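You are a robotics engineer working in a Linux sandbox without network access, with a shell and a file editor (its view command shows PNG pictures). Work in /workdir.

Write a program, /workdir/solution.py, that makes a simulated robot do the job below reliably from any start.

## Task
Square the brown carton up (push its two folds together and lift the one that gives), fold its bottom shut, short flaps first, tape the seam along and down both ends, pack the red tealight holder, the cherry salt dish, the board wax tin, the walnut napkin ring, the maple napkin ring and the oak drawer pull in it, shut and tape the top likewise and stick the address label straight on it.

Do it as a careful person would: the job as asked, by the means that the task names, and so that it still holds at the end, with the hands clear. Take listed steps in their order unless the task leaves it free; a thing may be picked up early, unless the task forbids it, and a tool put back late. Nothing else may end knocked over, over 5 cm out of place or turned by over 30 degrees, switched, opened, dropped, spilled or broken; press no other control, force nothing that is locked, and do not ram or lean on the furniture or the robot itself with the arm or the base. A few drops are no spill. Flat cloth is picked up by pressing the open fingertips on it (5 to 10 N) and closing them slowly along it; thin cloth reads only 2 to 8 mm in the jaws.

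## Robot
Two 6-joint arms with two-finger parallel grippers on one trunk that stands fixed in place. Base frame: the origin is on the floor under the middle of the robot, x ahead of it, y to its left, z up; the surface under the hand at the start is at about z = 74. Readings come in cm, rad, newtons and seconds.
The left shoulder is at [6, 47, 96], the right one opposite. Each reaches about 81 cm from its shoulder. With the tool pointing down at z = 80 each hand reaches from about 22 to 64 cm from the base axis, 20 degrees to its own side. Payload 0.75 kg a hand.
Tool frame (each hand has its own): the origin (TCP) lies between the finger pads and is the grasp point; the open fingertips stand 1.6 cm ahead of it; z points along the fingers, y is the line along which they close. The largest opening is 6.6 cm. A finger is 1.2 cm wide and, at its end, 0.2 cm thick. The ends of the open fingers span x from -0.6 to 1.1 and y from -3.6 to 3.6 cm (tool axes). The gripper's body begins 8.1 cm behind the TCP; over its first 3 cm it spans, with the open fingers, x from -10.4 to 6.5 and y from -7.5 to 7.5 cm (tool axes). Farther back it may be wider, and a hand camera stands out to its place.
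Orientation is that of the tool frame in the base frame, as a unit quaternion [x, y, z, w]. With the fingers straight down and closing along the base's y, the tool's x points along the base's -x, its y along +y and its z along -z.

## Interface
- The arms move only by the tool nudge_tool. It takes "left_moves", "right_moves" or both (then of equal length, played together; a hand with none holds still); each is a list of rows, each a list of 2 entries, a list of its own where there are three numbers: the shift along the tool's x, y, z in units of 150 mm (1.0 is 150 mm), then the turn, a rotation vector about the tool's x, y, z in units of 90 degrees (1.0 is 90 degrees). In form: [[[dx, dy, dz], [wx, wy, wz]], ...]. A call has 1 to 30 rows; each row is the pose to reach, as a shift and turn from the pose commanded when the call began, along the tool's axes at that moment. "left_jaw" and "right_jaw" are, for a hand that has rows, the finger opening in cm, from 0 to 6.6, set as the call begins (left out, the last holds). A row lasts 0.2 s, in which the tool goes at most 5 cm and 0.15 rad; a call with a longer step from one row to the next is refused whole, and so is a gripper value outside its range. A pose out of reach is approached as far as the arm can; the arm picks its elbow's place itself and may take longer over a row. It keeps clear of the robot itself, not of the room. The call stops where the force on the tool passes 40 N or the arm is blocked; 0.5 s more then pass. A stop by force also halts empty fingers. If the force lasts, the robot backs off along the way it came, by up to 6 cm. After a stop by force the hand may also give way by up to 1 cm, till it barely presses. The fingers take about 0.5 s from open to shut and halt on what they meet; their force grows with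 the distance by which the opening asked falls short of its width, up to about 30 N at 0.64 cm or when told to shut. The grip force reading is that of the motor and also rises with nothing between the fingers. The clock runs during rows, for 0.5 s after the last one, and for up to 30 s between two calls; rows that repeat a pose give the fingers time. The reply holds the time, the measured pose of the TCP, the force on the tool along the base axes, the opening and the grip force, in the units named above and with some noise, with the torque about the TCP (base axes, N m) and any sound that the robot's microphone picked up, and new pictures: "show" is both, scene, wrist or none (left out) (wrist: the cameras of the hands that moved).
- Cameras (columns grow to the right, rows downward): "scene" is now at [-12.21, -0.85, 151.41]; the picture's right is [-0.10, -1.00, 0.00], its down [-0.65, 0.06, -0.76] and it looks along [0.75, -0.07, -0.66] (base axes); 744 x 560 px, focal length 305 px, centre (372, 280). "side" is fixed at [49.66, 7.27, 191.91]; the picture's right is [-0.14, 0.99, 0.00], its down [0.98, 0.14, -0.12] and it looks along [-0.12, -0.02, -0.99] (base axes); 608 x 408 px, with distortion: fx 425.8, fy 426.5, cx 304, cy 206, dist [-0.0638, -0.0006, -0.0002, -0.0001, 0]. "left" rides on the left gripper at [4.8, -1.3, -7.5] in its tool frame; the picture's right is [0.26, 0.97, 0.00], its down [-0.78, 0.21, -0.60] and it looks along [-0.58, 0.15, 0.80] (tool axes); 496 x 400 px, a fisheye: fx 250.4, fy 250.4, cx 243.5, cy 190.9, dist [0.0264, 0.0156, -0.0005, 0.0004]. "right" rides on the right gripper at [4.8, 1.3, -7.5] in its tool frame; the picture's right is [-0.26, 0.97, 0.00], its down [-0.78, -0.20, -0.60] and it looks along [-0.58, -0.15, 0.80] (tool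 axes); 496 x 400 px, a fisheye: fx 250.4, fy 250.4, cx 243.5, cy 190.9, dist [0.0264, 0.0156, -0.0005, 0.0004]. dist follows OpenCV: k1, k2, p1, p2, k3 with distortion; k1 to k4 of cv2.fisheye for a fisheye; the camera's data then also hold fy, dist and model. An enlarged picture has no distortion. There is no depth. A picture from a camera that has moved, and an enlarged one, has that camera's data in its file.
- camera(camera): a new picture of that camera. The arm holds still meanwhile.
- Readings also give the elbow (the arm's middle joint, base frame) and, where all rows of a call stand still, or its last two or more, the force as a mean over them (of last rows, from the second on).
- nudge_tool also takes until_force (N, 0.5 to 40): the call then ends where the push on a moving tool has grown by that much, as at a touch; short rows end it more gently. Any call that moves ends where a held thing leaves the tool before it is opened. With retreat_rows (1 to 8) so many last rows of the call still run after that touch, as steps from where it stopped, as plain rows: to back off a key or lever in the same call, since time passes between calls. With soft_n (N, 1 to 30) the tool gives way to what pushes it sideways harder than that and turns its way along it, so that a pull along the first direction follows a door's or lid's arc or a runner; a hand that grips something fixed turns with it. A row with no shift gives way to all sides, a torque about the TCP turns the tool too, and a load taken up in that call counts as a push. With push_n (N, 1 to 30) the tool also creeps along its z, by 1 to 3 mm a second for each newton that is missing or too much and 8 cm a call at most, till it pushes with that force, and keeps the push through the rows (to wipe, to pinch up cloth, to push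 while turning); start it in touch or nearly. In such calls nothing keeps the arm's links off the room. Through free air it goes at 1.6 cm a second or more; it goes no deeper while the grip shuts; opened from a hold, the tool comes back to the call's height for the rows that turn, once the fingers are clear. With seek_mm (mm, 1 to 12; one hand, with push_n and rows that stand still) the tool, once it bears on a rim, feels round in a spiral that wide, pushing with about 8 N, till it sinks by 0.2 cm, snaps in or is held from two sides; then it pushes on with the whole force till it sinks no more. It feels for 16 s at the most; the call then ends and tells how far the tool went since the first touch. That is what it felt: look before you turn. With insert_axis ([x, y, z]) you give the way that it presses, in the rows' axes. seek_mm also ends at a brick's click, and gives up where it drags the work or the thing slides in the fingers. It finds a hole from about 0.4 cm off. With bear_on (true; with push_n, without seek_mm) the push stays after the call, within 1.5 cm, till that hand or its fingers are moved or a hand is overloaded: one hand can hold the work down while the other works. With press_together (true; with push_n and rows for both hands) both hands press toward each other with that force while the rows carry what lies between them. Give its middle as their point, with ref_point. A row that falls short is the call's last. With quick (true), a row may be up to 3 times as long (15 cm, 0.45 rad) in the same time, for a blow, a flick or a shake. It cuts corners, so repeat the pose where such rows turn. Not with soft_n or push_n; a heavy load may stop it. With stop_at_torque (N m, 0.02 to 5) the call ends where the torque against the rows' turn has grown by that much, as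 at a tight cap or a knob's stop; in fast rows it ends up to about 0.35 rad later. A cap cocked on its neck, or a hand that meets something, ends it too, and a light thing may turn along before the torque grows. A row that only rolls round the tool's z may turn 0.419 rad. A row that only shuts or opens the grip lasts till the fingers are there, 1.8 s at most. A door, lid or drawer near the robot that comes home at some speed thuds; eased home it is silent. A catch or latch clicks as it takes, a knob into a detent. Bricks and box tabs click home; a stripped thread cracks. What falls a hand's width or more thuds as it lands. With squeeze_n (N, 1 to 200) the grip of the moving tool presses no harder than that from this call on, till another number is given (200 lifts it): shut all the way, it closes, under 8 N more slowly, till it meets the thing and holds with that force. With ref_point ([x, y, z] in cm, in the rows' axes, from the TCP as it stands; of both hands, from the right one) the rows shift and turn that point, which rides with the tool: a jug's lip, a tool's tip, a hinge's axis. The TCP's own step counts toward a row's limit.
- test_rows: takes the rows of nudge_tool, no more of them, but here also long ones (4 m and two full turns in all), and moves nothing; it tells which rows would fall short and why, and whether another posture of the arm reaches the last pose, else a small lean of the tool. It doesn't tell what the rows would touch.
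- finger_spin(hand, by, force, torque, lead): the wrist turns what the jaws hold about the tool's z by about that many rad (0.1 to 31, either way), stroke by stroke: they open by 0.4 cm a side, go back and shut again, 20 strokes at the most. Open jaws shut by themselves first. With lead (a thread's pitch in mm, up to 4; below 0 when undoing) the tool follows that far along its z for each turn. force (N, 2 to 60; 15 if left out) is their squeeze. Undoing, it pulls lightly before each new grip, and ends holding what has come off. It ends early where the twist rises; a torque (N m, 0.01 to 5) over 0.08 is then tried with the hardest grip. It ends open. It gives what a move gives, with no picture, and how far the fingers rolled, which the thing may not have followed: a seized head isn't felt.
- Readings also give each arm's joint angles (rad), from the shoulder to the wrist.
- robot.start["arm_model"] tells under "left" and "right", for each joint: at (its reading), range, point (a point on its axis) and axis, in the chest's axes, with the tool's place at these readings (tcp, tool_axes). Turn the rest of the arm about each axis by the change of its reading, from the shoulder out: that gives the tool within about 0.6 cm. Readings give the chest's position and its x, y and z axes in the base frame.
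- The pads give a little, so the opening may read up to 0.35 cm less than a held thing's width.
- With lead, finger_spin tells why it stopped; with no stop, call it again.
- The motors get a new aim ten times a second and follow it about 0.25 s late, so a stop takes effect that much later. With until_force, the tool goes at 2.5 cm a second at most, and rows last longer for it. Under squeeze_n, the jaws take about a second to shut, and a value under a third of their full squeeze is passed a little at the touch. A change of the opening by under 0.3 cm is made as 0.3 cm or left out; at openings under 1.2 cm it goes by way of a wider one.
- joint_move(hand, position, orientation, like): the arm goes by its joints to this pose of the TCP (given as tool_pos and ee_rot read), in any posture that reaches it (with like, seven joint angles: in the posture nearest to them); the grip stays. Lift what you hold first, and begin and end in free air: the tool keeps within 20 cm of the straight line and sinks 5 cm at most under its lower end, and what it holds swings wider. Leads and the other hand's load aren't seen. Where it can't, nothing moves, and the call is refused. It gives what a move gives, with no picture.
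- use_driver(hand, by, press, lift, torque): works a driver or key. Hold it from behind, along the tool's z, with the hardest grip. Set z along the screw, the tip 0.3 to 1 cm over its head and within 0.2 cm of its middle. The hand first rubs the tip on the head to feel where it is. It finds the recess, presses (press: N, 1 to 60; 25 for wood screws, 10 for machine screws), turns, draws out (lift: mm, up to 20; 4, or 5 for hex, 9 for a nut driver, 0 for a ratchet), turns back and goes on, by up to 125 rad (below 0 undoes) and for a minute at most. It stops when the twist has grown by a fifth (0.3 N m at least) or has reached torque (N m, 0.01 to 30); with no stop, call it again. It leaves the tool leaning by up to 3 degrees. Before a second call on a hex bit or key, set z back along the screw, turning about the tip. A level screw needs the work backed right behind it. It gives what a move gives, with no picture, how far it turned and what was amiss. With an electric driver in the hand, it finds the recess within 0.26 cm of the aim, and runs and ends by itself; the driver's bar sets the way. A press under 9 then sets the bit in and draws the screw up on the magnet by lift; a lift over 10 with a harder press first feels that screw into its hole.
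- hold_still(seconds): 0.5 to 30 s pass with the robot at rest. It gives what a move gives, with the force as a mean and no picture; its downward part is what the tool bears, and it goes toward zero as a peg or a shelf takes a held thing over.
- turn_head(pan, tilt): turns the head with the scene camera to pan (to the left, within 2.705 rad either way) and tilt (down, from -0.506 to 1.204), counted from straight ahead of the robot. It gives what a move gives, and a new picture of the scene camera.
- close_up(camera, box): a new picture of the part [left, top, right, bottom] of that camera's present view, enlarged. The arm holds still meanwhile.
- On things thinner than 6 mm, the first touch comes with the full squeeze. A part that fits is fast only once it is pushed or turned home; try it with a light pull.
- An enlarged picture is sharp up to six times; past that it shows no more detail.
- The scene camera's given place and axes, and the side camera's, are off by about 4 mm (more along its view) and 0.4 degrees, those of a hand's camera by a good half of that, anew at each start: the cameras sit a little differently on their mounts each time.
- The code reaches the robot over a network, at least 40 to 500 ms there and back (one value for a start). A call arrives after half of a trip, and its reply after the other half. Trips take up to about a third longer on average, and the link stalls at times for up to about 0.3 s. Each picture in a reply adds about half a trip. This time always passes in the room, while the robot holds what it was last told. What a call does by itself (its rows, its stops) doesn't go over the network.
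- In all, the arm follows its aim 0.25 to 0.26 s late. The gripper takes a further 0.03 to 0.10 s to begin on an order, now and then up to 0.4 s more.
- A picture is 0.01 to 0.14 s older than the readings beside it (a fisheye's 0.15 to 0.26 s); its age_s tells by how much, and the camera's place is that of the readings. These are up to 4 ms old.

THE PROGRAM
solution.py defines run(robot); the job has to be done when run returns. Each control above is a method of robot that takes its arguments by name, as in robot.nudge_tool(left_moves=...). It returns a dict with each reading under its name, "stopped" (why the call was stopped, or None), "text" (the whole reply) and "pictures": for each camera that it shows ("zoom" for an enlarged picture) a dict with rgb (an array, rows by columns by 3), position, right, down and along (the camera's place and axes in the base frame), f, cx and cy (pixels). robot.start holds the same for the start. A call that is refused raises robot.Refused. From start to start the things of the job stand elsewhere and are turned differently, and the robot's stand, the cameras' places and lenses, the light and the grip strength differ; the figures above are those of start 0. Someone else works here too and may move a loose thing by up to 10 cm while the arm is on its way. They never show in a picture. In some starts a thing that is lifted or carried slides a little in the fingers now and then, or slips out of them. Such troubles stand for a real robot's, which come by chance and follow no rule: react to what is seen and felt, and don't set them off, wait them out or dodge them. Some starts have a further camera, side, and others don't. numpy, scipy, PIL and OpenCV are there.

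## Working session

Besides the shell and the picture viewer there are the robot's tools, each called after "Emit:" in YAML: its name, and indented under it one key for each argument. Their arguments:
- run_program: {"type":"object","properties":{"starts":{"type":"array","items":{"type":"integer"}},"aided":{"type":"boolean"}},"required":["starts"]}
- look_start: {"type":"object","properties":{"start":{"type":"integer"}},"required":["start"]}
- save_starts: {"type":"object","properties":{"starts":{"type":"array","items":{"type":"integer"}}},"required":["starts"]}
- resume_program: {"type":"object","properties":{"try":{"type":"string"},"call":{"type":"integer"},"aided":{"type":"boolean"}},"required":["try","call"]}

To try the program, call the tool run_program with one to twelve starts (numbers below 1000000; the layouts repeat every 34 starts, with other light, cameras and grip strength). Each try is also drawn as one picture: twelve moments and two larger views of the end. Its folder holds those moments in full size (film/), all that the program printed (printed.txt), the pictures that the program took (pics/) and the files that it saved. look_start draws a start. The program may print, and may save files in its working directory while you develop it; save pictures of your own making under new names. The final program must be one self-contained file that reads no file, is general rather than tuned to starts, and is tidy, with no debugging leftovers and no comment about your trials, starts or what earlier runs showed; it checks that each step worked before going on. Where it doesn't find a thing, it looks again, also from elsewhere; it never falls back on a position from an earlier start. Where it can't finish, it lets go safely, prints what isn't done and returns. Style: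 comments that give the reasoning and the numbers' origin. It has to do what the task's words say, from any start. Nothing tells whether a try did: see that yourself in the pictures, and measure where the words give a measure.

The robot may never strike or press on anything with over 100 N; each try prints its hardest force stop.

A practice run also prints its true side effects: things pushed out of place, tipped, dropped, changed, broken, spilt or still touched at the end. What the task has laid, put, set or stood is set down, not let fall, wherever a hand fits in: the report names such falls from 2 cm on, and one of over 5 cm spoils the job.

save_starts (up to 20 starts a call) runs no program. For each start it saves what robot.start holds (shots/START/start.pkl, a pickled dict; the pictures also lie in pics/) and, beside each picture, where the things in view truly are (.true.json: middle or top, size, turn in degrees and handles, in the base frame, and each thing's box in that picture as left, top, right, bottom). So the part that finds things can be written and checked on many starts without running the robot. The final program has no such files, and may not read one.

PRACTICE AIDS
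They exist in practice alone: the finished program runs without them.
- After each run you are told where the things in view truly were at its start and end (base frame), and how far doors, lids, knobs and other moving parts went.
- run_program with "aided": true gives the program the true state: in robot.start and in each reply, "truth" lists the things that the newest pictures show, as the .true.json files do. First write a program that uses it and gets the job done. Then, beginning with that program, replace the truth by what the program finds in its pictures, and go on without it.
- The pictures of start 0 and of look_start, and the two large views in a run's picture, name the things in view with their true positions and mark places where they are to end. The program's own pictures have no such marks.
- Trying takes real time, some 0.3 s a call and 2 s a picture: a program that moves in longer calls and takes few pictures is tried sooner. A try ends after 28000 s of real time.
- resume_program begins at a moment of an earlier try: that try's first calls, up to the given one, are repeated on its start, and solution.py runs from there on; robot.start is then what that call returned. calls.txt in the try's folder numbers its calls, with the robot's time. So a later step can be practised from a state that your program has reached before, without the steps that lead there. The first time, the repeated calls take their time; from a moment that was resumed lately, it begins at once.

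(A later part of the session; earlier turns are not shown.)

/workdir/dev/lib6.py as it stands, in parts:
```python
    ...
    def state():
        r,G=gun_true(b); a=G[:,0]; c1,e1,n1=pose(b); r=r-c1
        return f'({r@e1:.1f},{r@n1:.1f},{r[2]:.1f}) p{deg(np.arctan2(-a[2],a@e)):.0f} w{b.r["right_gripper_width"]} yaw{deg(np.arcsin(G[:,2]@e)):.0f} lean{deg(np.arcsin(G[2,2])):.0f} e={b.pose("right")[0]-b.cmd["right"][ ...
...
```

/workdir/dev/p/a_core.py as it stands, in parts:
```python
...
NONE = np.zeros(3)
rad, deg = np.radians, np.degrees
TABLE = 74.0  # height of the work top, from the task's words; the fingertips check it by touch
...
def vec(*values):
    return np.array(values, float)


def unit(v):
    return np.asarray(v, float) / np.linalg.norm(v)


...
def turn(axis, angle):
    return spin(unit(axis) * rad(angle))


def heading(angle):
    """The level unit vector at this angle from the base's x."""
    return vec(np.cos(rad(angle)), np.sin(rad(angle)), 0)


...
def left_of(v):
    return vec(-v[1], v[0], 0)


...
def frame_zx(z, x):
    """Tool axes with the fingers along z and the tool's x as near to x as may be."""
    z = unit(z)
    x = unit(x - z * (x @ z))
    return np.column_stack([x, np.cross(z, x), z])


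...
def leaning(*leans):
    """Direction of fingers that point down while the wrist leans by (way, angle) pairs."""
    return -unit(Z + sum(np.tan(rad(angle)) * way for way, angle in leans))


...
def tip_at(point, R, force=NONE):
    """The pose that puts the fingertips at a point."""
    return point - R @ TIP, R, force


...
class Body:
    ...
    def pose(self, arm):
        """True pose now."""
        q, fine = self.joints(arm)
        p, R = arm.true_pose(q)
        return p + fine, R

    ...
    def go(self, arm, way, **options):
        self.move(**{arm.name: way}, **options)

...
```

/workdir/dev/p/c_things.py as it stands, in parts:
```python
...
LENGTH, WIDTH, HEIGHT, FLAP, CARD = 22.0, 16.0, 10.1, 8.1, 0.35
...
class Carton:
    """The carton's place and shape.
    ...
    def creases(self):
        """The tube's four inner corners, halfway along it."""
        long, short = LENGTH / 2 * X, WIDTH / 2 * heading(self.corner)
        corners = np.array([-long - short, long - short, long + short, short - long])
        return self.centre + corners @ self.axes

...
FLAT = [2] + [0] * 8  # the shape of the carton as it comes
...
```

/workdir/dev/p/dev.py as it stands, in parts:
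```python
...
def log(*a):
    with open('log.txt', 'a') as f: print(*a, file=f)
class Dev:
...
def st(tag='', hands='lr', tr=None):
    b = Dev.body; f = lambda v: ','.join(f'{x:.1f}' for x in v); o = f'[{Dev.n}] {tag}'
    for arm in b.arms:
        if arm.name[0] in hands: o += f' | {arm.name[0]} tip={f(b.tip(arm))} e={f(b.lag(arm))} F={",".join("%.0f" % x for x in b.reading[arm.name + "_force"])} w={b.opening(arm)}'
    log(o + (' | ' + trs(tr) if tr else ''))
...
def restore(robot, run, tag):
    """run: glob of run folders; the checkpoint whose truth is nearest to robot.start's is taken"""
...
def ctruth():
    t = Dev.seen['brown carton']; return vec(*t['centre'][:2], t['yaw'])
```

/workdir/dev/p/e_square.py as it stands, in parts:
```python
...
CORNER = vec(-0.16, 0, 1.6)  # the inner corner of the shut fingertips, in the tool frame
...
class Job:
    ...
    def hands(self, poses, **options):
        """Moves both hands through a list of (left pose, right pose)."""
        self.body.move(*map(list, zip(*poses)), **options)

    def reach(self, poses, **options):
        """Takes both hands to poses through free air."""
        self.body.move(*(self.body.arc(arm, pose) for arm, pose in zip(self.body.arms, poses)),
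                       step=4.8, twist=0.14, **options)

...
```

```bash
cd /workdir; for d in runs/073*; do grep -v "^==\|^front" $d/log.txt | sed 's/\[[0-9. ,-]*74.[0-9]\] yaw//; s/tilt 0//; s/  */ /g' | cut -c1-120; done
```

```text
start 0 (27, 38)
place [ 38.48 2.84 -97.74] [-1.48 3. 1.74] -3 room 2.6
[67] dragged | C -97 lw=2
place [ 37.52 5. -97.24] [0. 0. 0.] -3 room 2.2
 [69] above: h 1.43,1.75 span 40.63 lag [-0.1 0.1 -0. ] [-0. -0. 0.1] F 3 3 -97 lw=2
 [70] down 2: h 0.33,0.57 span 40.67 lag [ 0. 0. -0.] [-0.1 -0.2 0.1] F 1 3 -97 lw=2
 [71] down 5: h 0.31,0.40 span 40.76 lag [ 0.2 0.1 -0. ] [-0.1 -0.2 -0.1] F 1 4 -97 lw=2
 [72] down 8: h 0.30,0.40 span 40.75 lag [ 0.2 0.1 -0.1] [-0.1 -0.2 -0.1] F 1 2 -97 lw=2
touch [-0.16, -0.22]
 [74] hover 0.00: h 0.45,0.93 span 39.10 lag [ 0.2 0.1 -0.1] [-0.1 -0.2 0.1] F 0 3 -97 lw=2
 [75] met: h 0.43,0.81 span 38.13 lag [ 0.2 0.1 -0.1] [-0.1 -0.1 0.1] F 1 5 -99 lw=2
 [76] F6 2: h 0.41,0.81 span 38.08 lag [-0.2 0.1 -0. ] [ 0. -0. 0.] F 4 6 -98 lw=2
 [77] F10 2: h 0.45,0.78 span 38.05 lag [-0. 0. -0.] [-0. -0. 0.] F 6 8 -98 lw=2
 [78] F10 8: h 0.45,2.89 span 36.37 lag [-0.7 -0.9 -0. ] [-0.3 0.6 0.4] F 3 2 -93 lw=2
 [79] F14 8: h 0.52,2.96 span 35.70 lag [-0.9 -1.3 0.1] [-0.6 0.9 0.5] F 2 2 -91 lw=2
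 [80] F18 8: h 0.53,2.97 span 35.12 lag [-1.2 -1.8 0.1] [-0.9 1. 0.5] F 1 1 -91 lw=2
 [81] F22 8: h 0.61,3.07 span 34.36 lag [-1.4 -2.1 0.1] [-1.2 1.4 0.6] F 2 1 -90 lw=2
 [82] F22 14: h 0.62,4.97 span 33.84 lag [-1.4 -2.2 0.1] [-1. 1.6 0.9] F 1 1 -90 lw=2
 [83] F18 22: h 0.63,6.86 span 34.03 lag [-1.3 -2.1 0.1] [-0.8 1.2 0.6] F 1 1 -90 lw=2
 [84] F14 30: h 0.55,8.59 span 34.48 lag [-0.9 -1.6 0.1] [-0.8 0.7 0.3] F 1 0 -90 lw=2
 [85] arc 50: h 1.20,12.77 span 33.21 lag [-0.3 -0.6 0.4] [-0.6 0.5 0.2] F 2 1 -89 lw=2
 [86] arc 70: h 2.66,15.45 span 28.62 lag [-0.5 -0.5 0.3] [-0.6 0.6 0.1] F 1 4 -88 lw=2
 [87] arc 80: h 3.17,15.70 span 26.59 lag [-0.4 -0.5 0.3] [-0.6 0.4 -0.4] F 1 4 -88 lw=2
 [88] arc 90: h 3.07,15.32 span 24.74 lag [-0.6 -0.5 0.2] [-0.8 -0. -1. ] F 3 4 -88 lw=2
 [90] left away: h 28.38,15.42 span 54.15 lag [ 0. -0. -0.] [-0.7 0.1 -0.9] F 0 3 -88 lw=2
 [91] arc 110: h 28.43,14.56 span 49.76 lag [ 0.1 -0. 0. ] [-0.3 -0.4 -0.8] F 1 5 -88 lw=2
 [92] arc 130: h 28.50,11.81 span 46.12 lag [ 0.1 -0. 0.1] [-0.2 -0.3 -0.8] F 1 7 -88 lw=2
 [93] arc 140: h 28.52,9.78 span 45.20 lag [ 0.1 -0. 0.1] [-0.3 -0.4 -0.8] F 2 6 -88 lw=2
 [96] free: h 28.63,23.58 span 55.78 lag [ 0.1 -0. 0.2] [-0.1 -0.2 -0.2] F 1 2 -88 lw=2
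TROUBLE the carton isn't where or how it should be
[99] x | l tip=25.1,44.0,102.7 e=0.1,-0.0,0.3 F=2,-0,-0 w=0.0 | r tip=25.1,-44.2,102.3 e=0.1,-0.2,-0.1 F=2,-0,1 w=0.0 | 
start 11 (27, 32)
place [ 47.07 -1.7 -89.27] [-7.07 9. -0.73] -3 room 1.0
[67] dragged | C -103 lw=2
place [ 39.65 3.51 -102.89] [-7.15 2. 12.89] 0 room 1.2
[73] dragged | C -99 lw=2
place [ 32.09 4.76 -99.25] [0.41 1. 9.25] 0 room 1.2
[79] dragged | C -99 lw=2
place [ 32.05 4.8 -99.25] [0.45 1. 9.25] 0 room 1.2
[85] dragged | C -100 lw=2
 [87] above: h 1.48,1.67 span 40.50 lag [-0.2 0.1 0. ] [-0.1 0. 0.1] F 2 1 -100 lw=2
 [88] down 2: h 0.55,0.68 span 40.49 lag [-0. 0. 0.2] [-0. 0. 0.2] F 7 10 -100 lw=2
 [89] down 5: h 0.55,0.68 span 40.47 lag [-0. 0. 0.2] [-0. 0. 0.2] F 5 10 -100 lw=2
touch [0.09, 0.15]
 [91] hover -0.05: h 0.46,0.93 span 39.09 lag [-0. 0. 0.2] [-0.1 -0.2 0. ] F 7 2 -100 lw=2
 [92] met: h 0.46,0.79 span 38.16 lag [0. 0. 0.2] [-0.1 -0.1 -0. ] F 3 4 -103 lw=2
 [93] F6 2: h 0.47,0.77 span 38.11 lag [-0.2 0.1 0. ] [-0. -0.1 -0.1] F 4 6 -103 lw=2
 [94] F10 2: h 0.48,0.78 span 38.08 lag [-0.3 0.1 0. ] [-0. -0. -0.] F 5 7 -102 lw=2
 [95] F10 8: h 0.51,2.52 span 37.95 lag [-0.3 0.1 0.1] [ 0.2 -0.1 0. ] F 8 8 -101 tilt 1 lw=7
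 [96] F14 8: h 0.53,2.58 span 37.90 lag [-0.3 0. 0.1] [ 0.2 -0.1 0.1] F 9 10 -101 tilt 1 lw=9
 [97] F18 8: h 0.54,2.62 span 37.88 lag [-0.3 0. 0.1] [ 0.2 -0. 0.1] F 12 13 -101 tilt 1 lw=9
 [98] F22 8: h 0.60,2.72 span 37.87 lag [-0.3 0.1 0.1] [0.3 0. 0.2] F 14 15 -100 tilt 1 lw=10
 [99] F22 14: h 0.64,3.79 span 37.87 lag [-0.4 0. 0.2] [-0.1 -0.2 -0.4] F 15 13 -100 tilt 3 lw=10
 [100] F18 22: h 0.94,6.85 span 34.34 lag [-1.5 -1.8 0.5] [-0.6 1.1 0.5] F 0 1 -98 lw=2
 [101] F14 30: h 0.94,8.79 span 34.46 lag [-1.3 -1.4 0.5] [-0.4 0.7 0.4] F 1 0 -98 lw=2
 [102] arc 50: h 1.12,12.69 span 32.98 lag [-0.4 -0.8 0.3] [-0.5 0.6 0.1] F 3 4 -99 lw=2
 [103] arc 70: h 2.66,15.45 span 28.50 lag [-0.5 -0.6 0.3] [-0.5 0.7 0.1] F 3 4 -102 lw=2
 [104] arc 80: h 3.16,15.71 span 26.44 lag [-0.4 -0.7 0.3] [-0.6 0.4 -0.4] F 0 4 -102 lw=2
 [105] arc 90: h 3.22,15.10 span 24.43 lag [-0.5 -0.6 0.4] [-0.8 0.1 -1.2] F 3 5 -102 lw=2
 [107] left away: h 28.51,15.16 span 54.95 lag [ 0. -0. 0.1] [-0.8 0.1 -1.2] F 1 2 -102 lw=2
 [108] arc 110: h 28.57,14.45 span 50.89 lag [-0. 0. 0.2] [-0.1 -0.6 -0.9] F 1 6 -102 lw=2
 [109] arc 130: h 28.61,11.68 span 47.27 lag [0. 0. 0.2] [-0.2 -0.5 -0.9] F 1 5 -102 lw=2
 [110] arc 140: h 28.63,9.81 span 46.19 lag [0. 0. 0.2] [-0. -0.4 -0.8] F 1 6 -102 lw=2
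 [113] free: h 28.79,23.84 span 56.21 lag [0.1 0. 0.4] [-0.1 0.1 0. ] F 1 1 -102 lw=2
TROUBLE the carton isn't where or how it should be
[116] x | l tip=25.1,44.0,102.8 e=0.1,0.0,0.4 F=1,-0,-1 w=0.0 | r tip=24.9,-43.9,102.2 e=-0.1,0.1,-0.2 F=2,0,1 w=0.0 | C
start 5 (24, 38)
place [ 44.67 2.93 -73.64] [ -7.67 3. -22.36] -3 room 2.3
[68] dragged | C -72 lw=2
place [ 40.4 4.93 -72.11] [ -3.4 1. -23.89] -3 room 2.3
[75] dragged | C -72 lw=2
place [ 39.9 5.09 -71.53] [ -1.4 2. -24.47] -3 room 2.2
[82] dragged | C -72 lw=2
place [ 40.15 5.21 -71.9 ] [ -1.65 2. -24.1 ] -3 room 2.3
[89] dragged | C -72 lw=2
 [91] above: h 1.44,1.82 span 40.44 lag [0. 0.1 0. ] [-0. 0.1 0.2] F 1 3 -72 lw=2
 [92] down 2: h 0.41,0.74 span 40.61 lag [-0.1 0.2 0.1] [0.1 0.1 0.2] F 16 6 -72 lw=2
 [93] down 5: h 0.40,0.73 span 40.60 lag [-0.1 0.2 0.1] [0.1 0.1 0.2] F 19 5 -72 lw=2
touch [-0.0, 0.11]
 [95] hover 0.21: h 0.39,0.84 span 38.94 lag [-0.1 0.2 0.1] [0.1 0. 0.2] F 18 3 -72 lw=2
 [96] met: h 0.45,0.81 span 38.13 lag [-0. 0.1 0.1] [ 0.2 -0.2 0.2] F 10 5 -75 lw=2
 [97] F6 2: h 0.47,0.86 span 38.15 lag [0. 0. 0.1] [ 0.4 -0. 0.2] F 2 6 -75 lw=2
 [98] F10 2: h 0.46,0.86 span 38.13 lag [-0. 0.1 0.1] [0.3 0. 0.2] F 4 9 -75 lw=2
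 [99] F10 8: h 0.47,2.30 span 38.12 lag [-0. 0.1 0.1] [-0. -0.2 -0. ] F 4 7 -75 tilt 2 lw=2
 [100] F14 8: h 0.49,2.36 span 38.08 lag [-0. 0. 0.1] [-0.2 -0.2 0. ] F 6 9 -75 tilt 2 lw=3
 [101] F18 8: h 0.54,2.41 span 37.99 lag [-0. -0. 0.1] [-0.2 -0.2 0.1] F 10 12 -75 lw=7
 [102] F22 8: h 0.56,2.50 span 37.95 lag [-0. -0. 0.2] [-0.2 -0.2 0.2] F 15 17 -75 lw=8
 [103] F22 14: h 0.58,4.18 span 37.78 lag [-0. -0.1 0.2] [-0. -0.2 0.2] F 11 13 -75 lw=14
 [104] F18 22: h 0.61,6.71 span 37.27 lag [-0. -0.1 0.2] [0.2 0.1 0.6] F 7 11 -74 tilt 1 lw=24
 [105] F14 30: h 0.61,8.57 span 36.72 lag [-0.1 -0. 0.2] [0.2 0. 0.4] F 7 8 -74 tilt 1 lw=32
 [106] arc 50: h 0.77,12.81 span 34.39 lag [-0.3 -0. -0. ] [-0. 0.1 0.2] F 8 6 -79 tilt 1 lw=53
 [107] arc 70: h 2.36,15.45 span 29.49 lag [-0.2 -0.2 0. ] [-0.2 0.2 0.1] F 5 2 [38.1, 2.4, 75.3] yaw -86 tilt 6 lw=80
 [108] arc 80: h 2.98,15.99 span 27.10 lag [-0.3 -0.4 0.1] [-0.3 0.2 -0.1] F 1 5 [38.1, 2.5, 75.6] yaw -85 tilt 7 lw=91
 [109] arc 90: h 3.02,16.05 span 25.21 lag [-0.1 -0.2 0.2] [-0.5 0.2 -0.3] F 3 5 -86 lw=95
 [111] left away: h 28.37,16.07 span 53.73 lag [-0. 0.1 -0. ] [-0.5 0.3 -0.3] F 1 3 -86 lw=95
 [112] arc 110: h 28.45,14.84 span 49.15 lag [-0. 0.1 0. ] [-0.5 0. -0.5] F 1 4 -85 lw=114
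 [113] arc 130: h 28.50,12.05 span 45.93 lag [-0. 0.1 0.1] [-0.4 -0.3 -0.5] F 1 6 -84 lw=133
 [114] arc 140: h 28.53,11.74 span 44.19 lag [-0. 0.1 0.1] [ 0.6 -0.1 1.1] F 0 8 -85 lw=135
 [117] free: h 28.71,23.61 span 55.52 lag [0. 0.1 0.3] [-0.3 -0.1 -0.2] F 1 0 -88 lw=93
seen [ 39.23 5.41 -88.05 90. ] 0.59 C -88 lw=93
start 6 (31, 38)
place [ 44.98 0.76 -82.39] [ -0.48 2. -25.61] -3 room 2.5
[67] dragged | C -85 
place [ 46.11 0.46 -84.76] [ 1.39 5. -17.24] -3 room 2.4
[73] dragged | C -86 
place [ 48.83 3.84 -86. ] [ 0.17 2. -16. ] -3 room 2.4
[79] dragged | C -88 
place [ 49.66 3.79 -88.12] [ -0.66 2. -13.88] -3 room 2.3
[85] dragged | C -88 
 [87] above: h 1.64,2.11 span 40.15 lag [-0. 0.1 0.1] [-0.1 0.4 0.5] F 3 4 -88 lw=2
 [88] down 2: h 0.70,2.01 span 39.85 lag [0. 0.1 0.3] [0.2 0.8 1.5] F 8 9 -88 lw=2
 [89] down 5: h 0.70,1.98 span 39.85 lag [0. 0.1 0.3] [0.3 0.8 1.4] F 7 9 -88 lw=2
touch [0.18, 1.35]
 [91] hover 0.16: h 0.37,0.82 span 38.89 lag [-0. 0.1 0.3] [0.1 0. 0.1] F 9 3 -88 lw=2
 [92] met: h 0.38,0.77 span 37.92 lag [0. 0.1 0.3] [0.1 0.1 0. ] F 10 4 -88 lw=2
 [93] F6 2: h 0.42,0.91 span 36.27 lag [-0.5 -0.7 0. ] [-0.4 1. 0.2] F 4 2 -85 lw=2
 [94] F10 2: h 0.49,0.96 span 35.86 lag [-0.6 -0.8 0.1] [-0.6 1.3 0.2] F 3 1 -86 lw=2
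 [95] F10 8: h 0.52,2.95 span 35.16 lag [-0.8 -1.1 0.1] [-1. 1.6 0.5] F 2 2 -85 lw=2
 [96] F14 8: h 0.60,3.21 span 33.98 lag [-1. -1.6 0.2] [-1.5 2.3 0.8] F 1 4 -84 lw=2
 [97] F18 8: h 0.72,3.30 span 32.78 lag [-1.3 -2.1 0.3] [-2. 3. 0.9] F 1 1 -84 lw=2
 [98] F22 8: h 0.87,3.59 span 31.22 lag [-1.6 -3. 0.5] [-2.3 3.7 1.2] F 0 1 -82 lw=2
 [99] F22 14: h 0.92,4.96 span 30.97 lag [-1.6 -3. 0.5] [-2.3 3.7 0.9] F 0 1 -82 lw=2
 [100] F18 22: h 0.93,6.90 span 31.57 lag [-1.5 -2.8 0.5] [-2.1 3. 0.7] F 2 1 -82 lw=2
 [101] F14 30: h 0.98,8.69 span 32.22 lag [-1.1 -2.2 0.6] [-1.6 2.3 0.4] F 3 1 -82 lw=2
 [102] arc 50: h 1.19,12.50 span 32.39 lag [-0.3 -0.8 0.3] [-0.5 1.1 -0.1] F 4 5 -80 lw=2
 [103] arc 70: h 2.76,15.38 span 28.72 lag [-0.4 -0.5 0.4] [-0.7 0.4 -0. ] F 4 3 -80 lw=2
 [104] arc 80: h 3.21,15.78 span 26.71 lag [-0.3 -0.4 0.3] [-0.6 0.3 -0.3] F 1 3 -80 lw=2
 [105] arc 90: h 3.11,15.43 span 24.70 lag [-0.3 -0.5 0.2] [-0.8 0.1 -0.9] F 2 4 -80 lw=2
 [107] left away: h 28.36,15.47 span 55.13 lag [-0. -0. -0.] [-0.6 0.2 -0.9] F 0 2 -80 
 [108] arc 110: h 28.44,14.51 span 50.88 lag [-0. 0. 0.] [-0.2 -0.4 -0.9] F 1 4 -80 lw=2
 [109] arc 130: h 28.48,11.93 span 47.21 lag [0. 0. 0.1] [-0. -0.3 -0.7] F 2 4 -80 lw=2
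 [110] arc 140: h 28.50,9.94 span 46.12 lag [0. 0. 0.1] [-0.1 -0.3 -0.7] F 1 5 -80 lw=2
 [113] free: h 28.68,24.05 span 56.81 lag [0. 0. 0.3] [-0. -0.1 0.3] F 0 1 -80 
TROUBLE the carton isn't where or how it should be
[116] x | l tip=25.1,44.1,102.7 e=0.0,0.0,0.3 F=0,0,-0 w=0.0 | r tip=24.8,-44.0,102.2 e=-0.2,-0.0,-0.2 F=2,1,1 w=0.0 | C
```

```bash
cd /workdir/dev/p
grep -h "seen at" ../../runs/073*/log.txt; cat > x4.py <<'EOF'
def chis(point, way, tilt, flip, force=NONE):
    R = frame_zx(leaning((-way, tilt)), way if flip else -way)
    return point - R @ (vec(0.84,0,1.6) if flip else CORNER), R, force
def cor(job,arm,flip):
    p,R=job.body.pose(arm); return p+R@(vec(0.84,0,1.6) if flip else CORNER)
def tcarton():
    t=ctruth(); return Carton([*(t[:2]+8*heading(t[2])[:2]),t[2]]+FLAT)
def drag2(job,change):
    body,carton=job.body,tcarton()
    spots=[carton.centre+k*carton.e for k in (-14.5,12)]; spots[0][2]=TABLE+0.8; spots[1][2]=TABLE+1.15
    def pressing(share,force,lift=0,rub=0):
        T=turn(Z,change[2]*share); out=[]
        for arm,s in zip(body.arms,spots):
            p=carton.centre+T@(s-carton.centre)+share*change*vec(1,1,0)
            v=change*vec(1,1,0)+rad(change[2])*left_of(p-carton.centre-share*change*vec(1,1,0))
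            inward=unit((p-arm.shoulder)*vec(1,1,0))
            out.append(tip_at(p+lift*Z,frame_zx(leaning((-inward,10)),-inward),force*Z-rub*v/max(np.linalg.norm(v),2)))
        return out
    job.reach(pressing(0,0,10),left_jaw=0,right_jaw=0)
    job.hands([pressing(0,0,1),pressing(0,6)],step=1.5,hold=1)
    job.hands([pressing(i/6,6,0,2.5) for i in range(7)]+[pressing(1,6)],step=1,hold=1)
    job.hands([pressing(1,0,1),pressing(1,0,8)],step=2)
    log('drag',change,'got',tcarton().state[:3]-carton.state[:3])
def lwt(): return f"{Dev.seen['brown carton left wall']['now']:.0f}/{Dev.seen['brown carton']['tilt']:.0f}"
def trial(job,fl,tl,fr,tr,height,F,along=0,down=8):
    body=job.body; c=tcarton(); u=c.e; A=c.creases()[0]+along*c.n; A[2]=TABLE; C=A+38*u; hl=np.sin(rad(tl))
    L=lambda gap,h,f=NONE: chis(A-gap*u+h*Z,u,tl,fl,f)
    Rr=lambda gap,h,f=NONE: chis(C+gap*u+h*Z,-u,tr,fr,f)
    job.reach([L(0.5,6),Rr(3,6)])
    job.hands([(L(0.5,1.5),Rr(3,2)),(L(0.5,hl-0.1,4*Z),Rr(1.5,height+0.4))],step=0.8)
    err=cor(job,job.right,fr)[2]-TABLE-height-0.4
    body.go(job.right,Rr(0.5,height-err),step=0.4); stop=cor(job,job.left,fl); C=vec(*stop[:2],TABLE)+38*u
    body.go(job.right,Rr(0,height-err,1.5*u),step=0.4)
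    o=f'L{fl},{tl} R{fr},{tr} h{height} F{F} a{along}: met {stop[2]-74:.2f},{cor(job,job.right,fr)[2]-74:.2f} span {np.linalg.norm(cor(job,job.right,fr)-stop):.2f} |'
    def both(force,angle):
        g=(WIDTH*np.cos(rad(angle))-WIDTH,height-err+WIDTH*np.sin(rad(angle-2))); push=force*unit((38+g[0])*u+g[1]*Z)
        return chis(stop,u,tl,fl,-push+down*Z),Rr(*g,push)
    for force,angle in ((F,2),(F,4),(F,7),(F,12),(0.8*F,20)):
        job.hands([both(force,angle)],step=0.5,hold=1); l,r=cor(job,job.left,fl),cor(job,job.right,fr); span=np.linalg.norm(r-l)
        o+=f' {lwt()}({l[2]-74:.1f},{r[2]-74:.1f})'
        if span<36.8: o+=' SLIP'; break
    log(o)
    if span>=36.8: job.hands([both(8,12),both(6,4),both(0,2)],step=0.8)
    job.hands([(L(1.5,1.5),Rr(1.5,2)),(L(1.5,6),Rr(3,6))],step=1.5)
def run(robot):
    job=restore(robot,'073','seen')
    try:
        drag2(job,vec(2,0,12)); drag2(job,np.r_[38,4,-92]-tcarton().state[:3])
        for t in [(0,24,0,38,0.85,22),(0,24,0,26,0.85,22),(1,16,1,16,0.85,22),(1,16,1,16,0.7,22),(1,16,1,16,1.0,22),(1,16,1,22,0.85,22),(1,16,1,16,0.85,14),(1,16,1,16,0.85,30),(1,22,1,22,0.7,22),(1,12,1,12,0.85,22)]:
            if np.abs(tcarton().state[:3]-(38,4,-92)).max()>3: drag2(job,np.r_[38,4,-92]-tcarton().state[:3])
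            trial(job,*t)
    except Trouble as t: log('TROUBLE',t); st('x',tr='lw')
EOF
./mk [a-w]_*.py dev.py x4.py
```

```text
== seen at call 61
== seen at call 61
== seen at call 61
== seen at call 61
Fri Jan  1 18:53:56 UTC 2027
```

Emit:
resume_program:
  try: "073_start0"
  call: 61
  aided: true

```text
start 0: the program ran to its end; ended at 342 s after 121 calls; force stops 0; side effects: none; picture: runs/074_start0/film.png
truly, at the start (base frame, cm): brown carton middle [39.8, 10.6, 74.2], turned -98.0 degrees; red tealight holder middle [53.3, 31.2, 76.9], turned 126.0 degrees; brown carton inside top [35.4, 11.3, 82.3], turned -98.0 degrees; cherry salt dish middle [62.1, 48.6, 76.7], turned 126.0 degrees; board wax tin middle [48.1, 38.3, 76.3], turned 126.0 degrees; walnut napkin ring middle [67.3, 41.5, 76.7], turned 126.0 degrees; maple napkin ring middle [55.1, 43.5, 76.7], turned 126.0 degrees; oak drawer pull middle [60.3, 36.3, 76.9], turned 126.0 degrees; address label middle [55.0, -46.5, 81.5], turned -88.0 degrees; brown carton back bottom flap middle [28.6, -3.9, 75.1], turned to 0.0 degrees (shut 90.0, open 0.0); brown carton back wall middle [37.6, -5.2, 75.1], turned to 178.0 degrees (shut 90.0, open 0.0); brown carton front bottom flap middle [30.8, 11.9, 74.2], turned to 0.0 degrees (shut 90.0, open 0.0); brown carton left bottom flap middle [31.6, 14.8, 74.8], turned to 0.0 degrees (shut 90.0, open 0.0); brown carton left wall middle [40.3, 13.6, 74.8], turned to 2.0 degrees (shut 90.0, open 0.0); brown carton back top flap middle [46.7, -6.5, 75.1], turned to 0.0 degrees (shut 90.0, open 0.0); brown carton front top flap middle [48.9, 9.4, 74.2], turned to 0.0 degrees (shut 90.0, open 0.0)
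truly, at the end (base frame, cm): brown carton middle [38.6, 13.1, 74.2], turned -92.0 degrees; red tealight holder middle [53.3, 31.2, 76.9], turned 126.0 degrees; brown carton inside top [34.1, 13.3, 82.3], turned -92.0 degrees; cherry salt dish middle [62.1, 48.6, 76.7], turned 126.0 degrees; board wax tin middle [48.1, 38.3, 76.3], turned 126.0 degrees; walnut napkin ring middle [67.3, 41.5, 76.7], turned 126.0 degrees; maple napkin ring middle [55.1, 43.5, 76.7], turned 126.0 degrees; oak drawer pull middle [60.3, 36.3, 76.9], turned 126.0 degrees; address label middle [55.0, -46.5, 81.5], turned -88.0 degrees; brown carton left wall middle [38.7, 16.2, 75.1], turned to 3.9 degrees (shut 90.0, open 0.0); red tape gun middle [43.5, -27.6, 76.9], turned 5.0 degrees; brown carton right wall middle [37.9, -5.9, 74.7], turned to 3.9 degrees (shut 90.0, open 0.0); brown carton left top flap middle [47.4, 15.9, 75.1], turned to 0.0 degrees (shut 90.0, open 0.0); brown carton left bottom flap middle [30.0, 16.5, 75.1], turned to 0.0 degrees (shut 90.0, open 0.0); brown carton back wall middle [38.1, -2.8, 75.6], turned to 176.1 degrees (shut 90.0, open 0.0); brown carton right bottom flap middle [29.2, -5.6, 74.7], turned to -0.0 degrees (shut 90.0, open 0.0)
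truly, parts that move: brown carton back bottom flap turns from 90 (shut) to 0 (open) degrees: 0 at the start, 0 to 0 on the way, 0 at the end; brown carton back wall turns from 90 (shut) to 0 (open) degrees: 178 at the start, 156.7 to 178 on the way, 176.1 at the end; brown carton front bottom flap turns from 90 (shut) to 0 (open) degrees: 0 at the start, 0 to 0 on the way, 0 at the end; brown carton left bottom flap turns from 90 (shut) to 0 (open) degrees: 0 at the start, 0 to 0 on the way, 0 at the end; brown carton left wall turns from 90 (shut) to 0 (open) degrees: 2 at the start, 2 to 23.3 on the way, 3.9 at the end; brown carton back top flap turns from 90 (shut) to 0 (open) degrees: 0 at the start, 0 to 0 on the way, 0 at the end; brown carton front top flap turns from 90 (shut) to 0 (open) degrees: 0 at the start, 0 to 0 on the way, 0 at the end; brown carton left top flap turns from 90 (shut) to 0 (open) degrees: 0 at the start, 0 to 0 on the way, 0 at the end
```

```bash
cd /workdir; cat runs/074*/log.txt; tail -3 runs/074*/printed.txt
```

```text
restored /workdir/runs/073_start0/ck_seen.pkl 0.4
drag [ 2.  0. 12.] got [ 1.29  0.23 10.  ]
drag [-1.98  1.1  -4.  ] got [-1.18  0.8  -2.  ]
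L0,24 R0,38 h0.85 F22 a0: met 0.20,0.98 span 37.97 | 2/0(0.2,1.1) 2/0(0.3,2.2) SLIP
drag [-0.82  1.89 -5.  ] got [-0.3   1.49 -5.  ]
L0,24 R0,26 h0.85 F22 a0: met 0.21,0.90 span 38.06 | 2/0(0.2,1.1) 2/0(0.4,2.1) SLIP
L1,16 R1,16 h0.85 F22 a0: met 0.06,1.10 span 37.98 | 2/0(0.2,1.5) SLIP
drag [-0.2  4.2 -2. ] got [ 0.16  3.8  -1.  ]
L1,16 R1,16 h0.7 F22 a0: met 0.04,0.62 span 38.13 | 2/0(0.1,0.7) 4/0(0.1,1.1) 7/0(0.1,2.0) 12/0(0.1,3.4) 21/0(0.1,5.8)
L1,16 R1,16 h1.0 F22 a0: met 0.05,0.96 span 38.12 | 4/0(0.1,1.1) 7/0(0.1,1.9) 10/0(0.1,2.8) 15/0(0.1,4.1) 23/0(0.1,6.3)
L1,16 R1,22 h0.85 F22 a0: met 0.04,0.82 span 38.14 | 3/0(0.1,0.9) 6/0(0.1,1.7) 9/0(0.1,2.6) 14/0(0.1,3.9) 22/0(0.1,6.1)
L1,16 R1,16 h0.85 F14 a0: met 0.06,0.78 span 38.14 | 3/0(0.1,0.9) 5/0(0.1,1.5) 8/0(0.1,2.4) 13/0(0.1,3.6) 21/0(0.1,5.9)
L1,16 R1,16 h0.85 F30 a0: met 0.06,0.85 span 38.14 | 3/0(0.1,0.8) 4/0(0.1,1.2) 8/0(0.1,2.4) 14/0(0.1,3.9) 23/0(0.1,6.2)
L1,22 R1,22 h0.7 F22 a0: met 0.19,0.72 span 38.08 | 3/0(0.2,0.7) 5/0(0.2,1.3) 8/0(0.2,2.3) 14/0(0.2,3.7) 22/0(0.2,5.9)
drag [ 0.16 -3.1  -3.  ] got [ 0.48 -2.7  -3.  ]
L1,12 R1,12 h0.85 F22 a0: met -0.06,0.87 span 38.16 | 3/0(-0.0,1.0) 6/0(-0.0,1.6) 9/0(0.0,2.5) 14/0(0.0,3.8) 22/0(0.0,6.0)
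```

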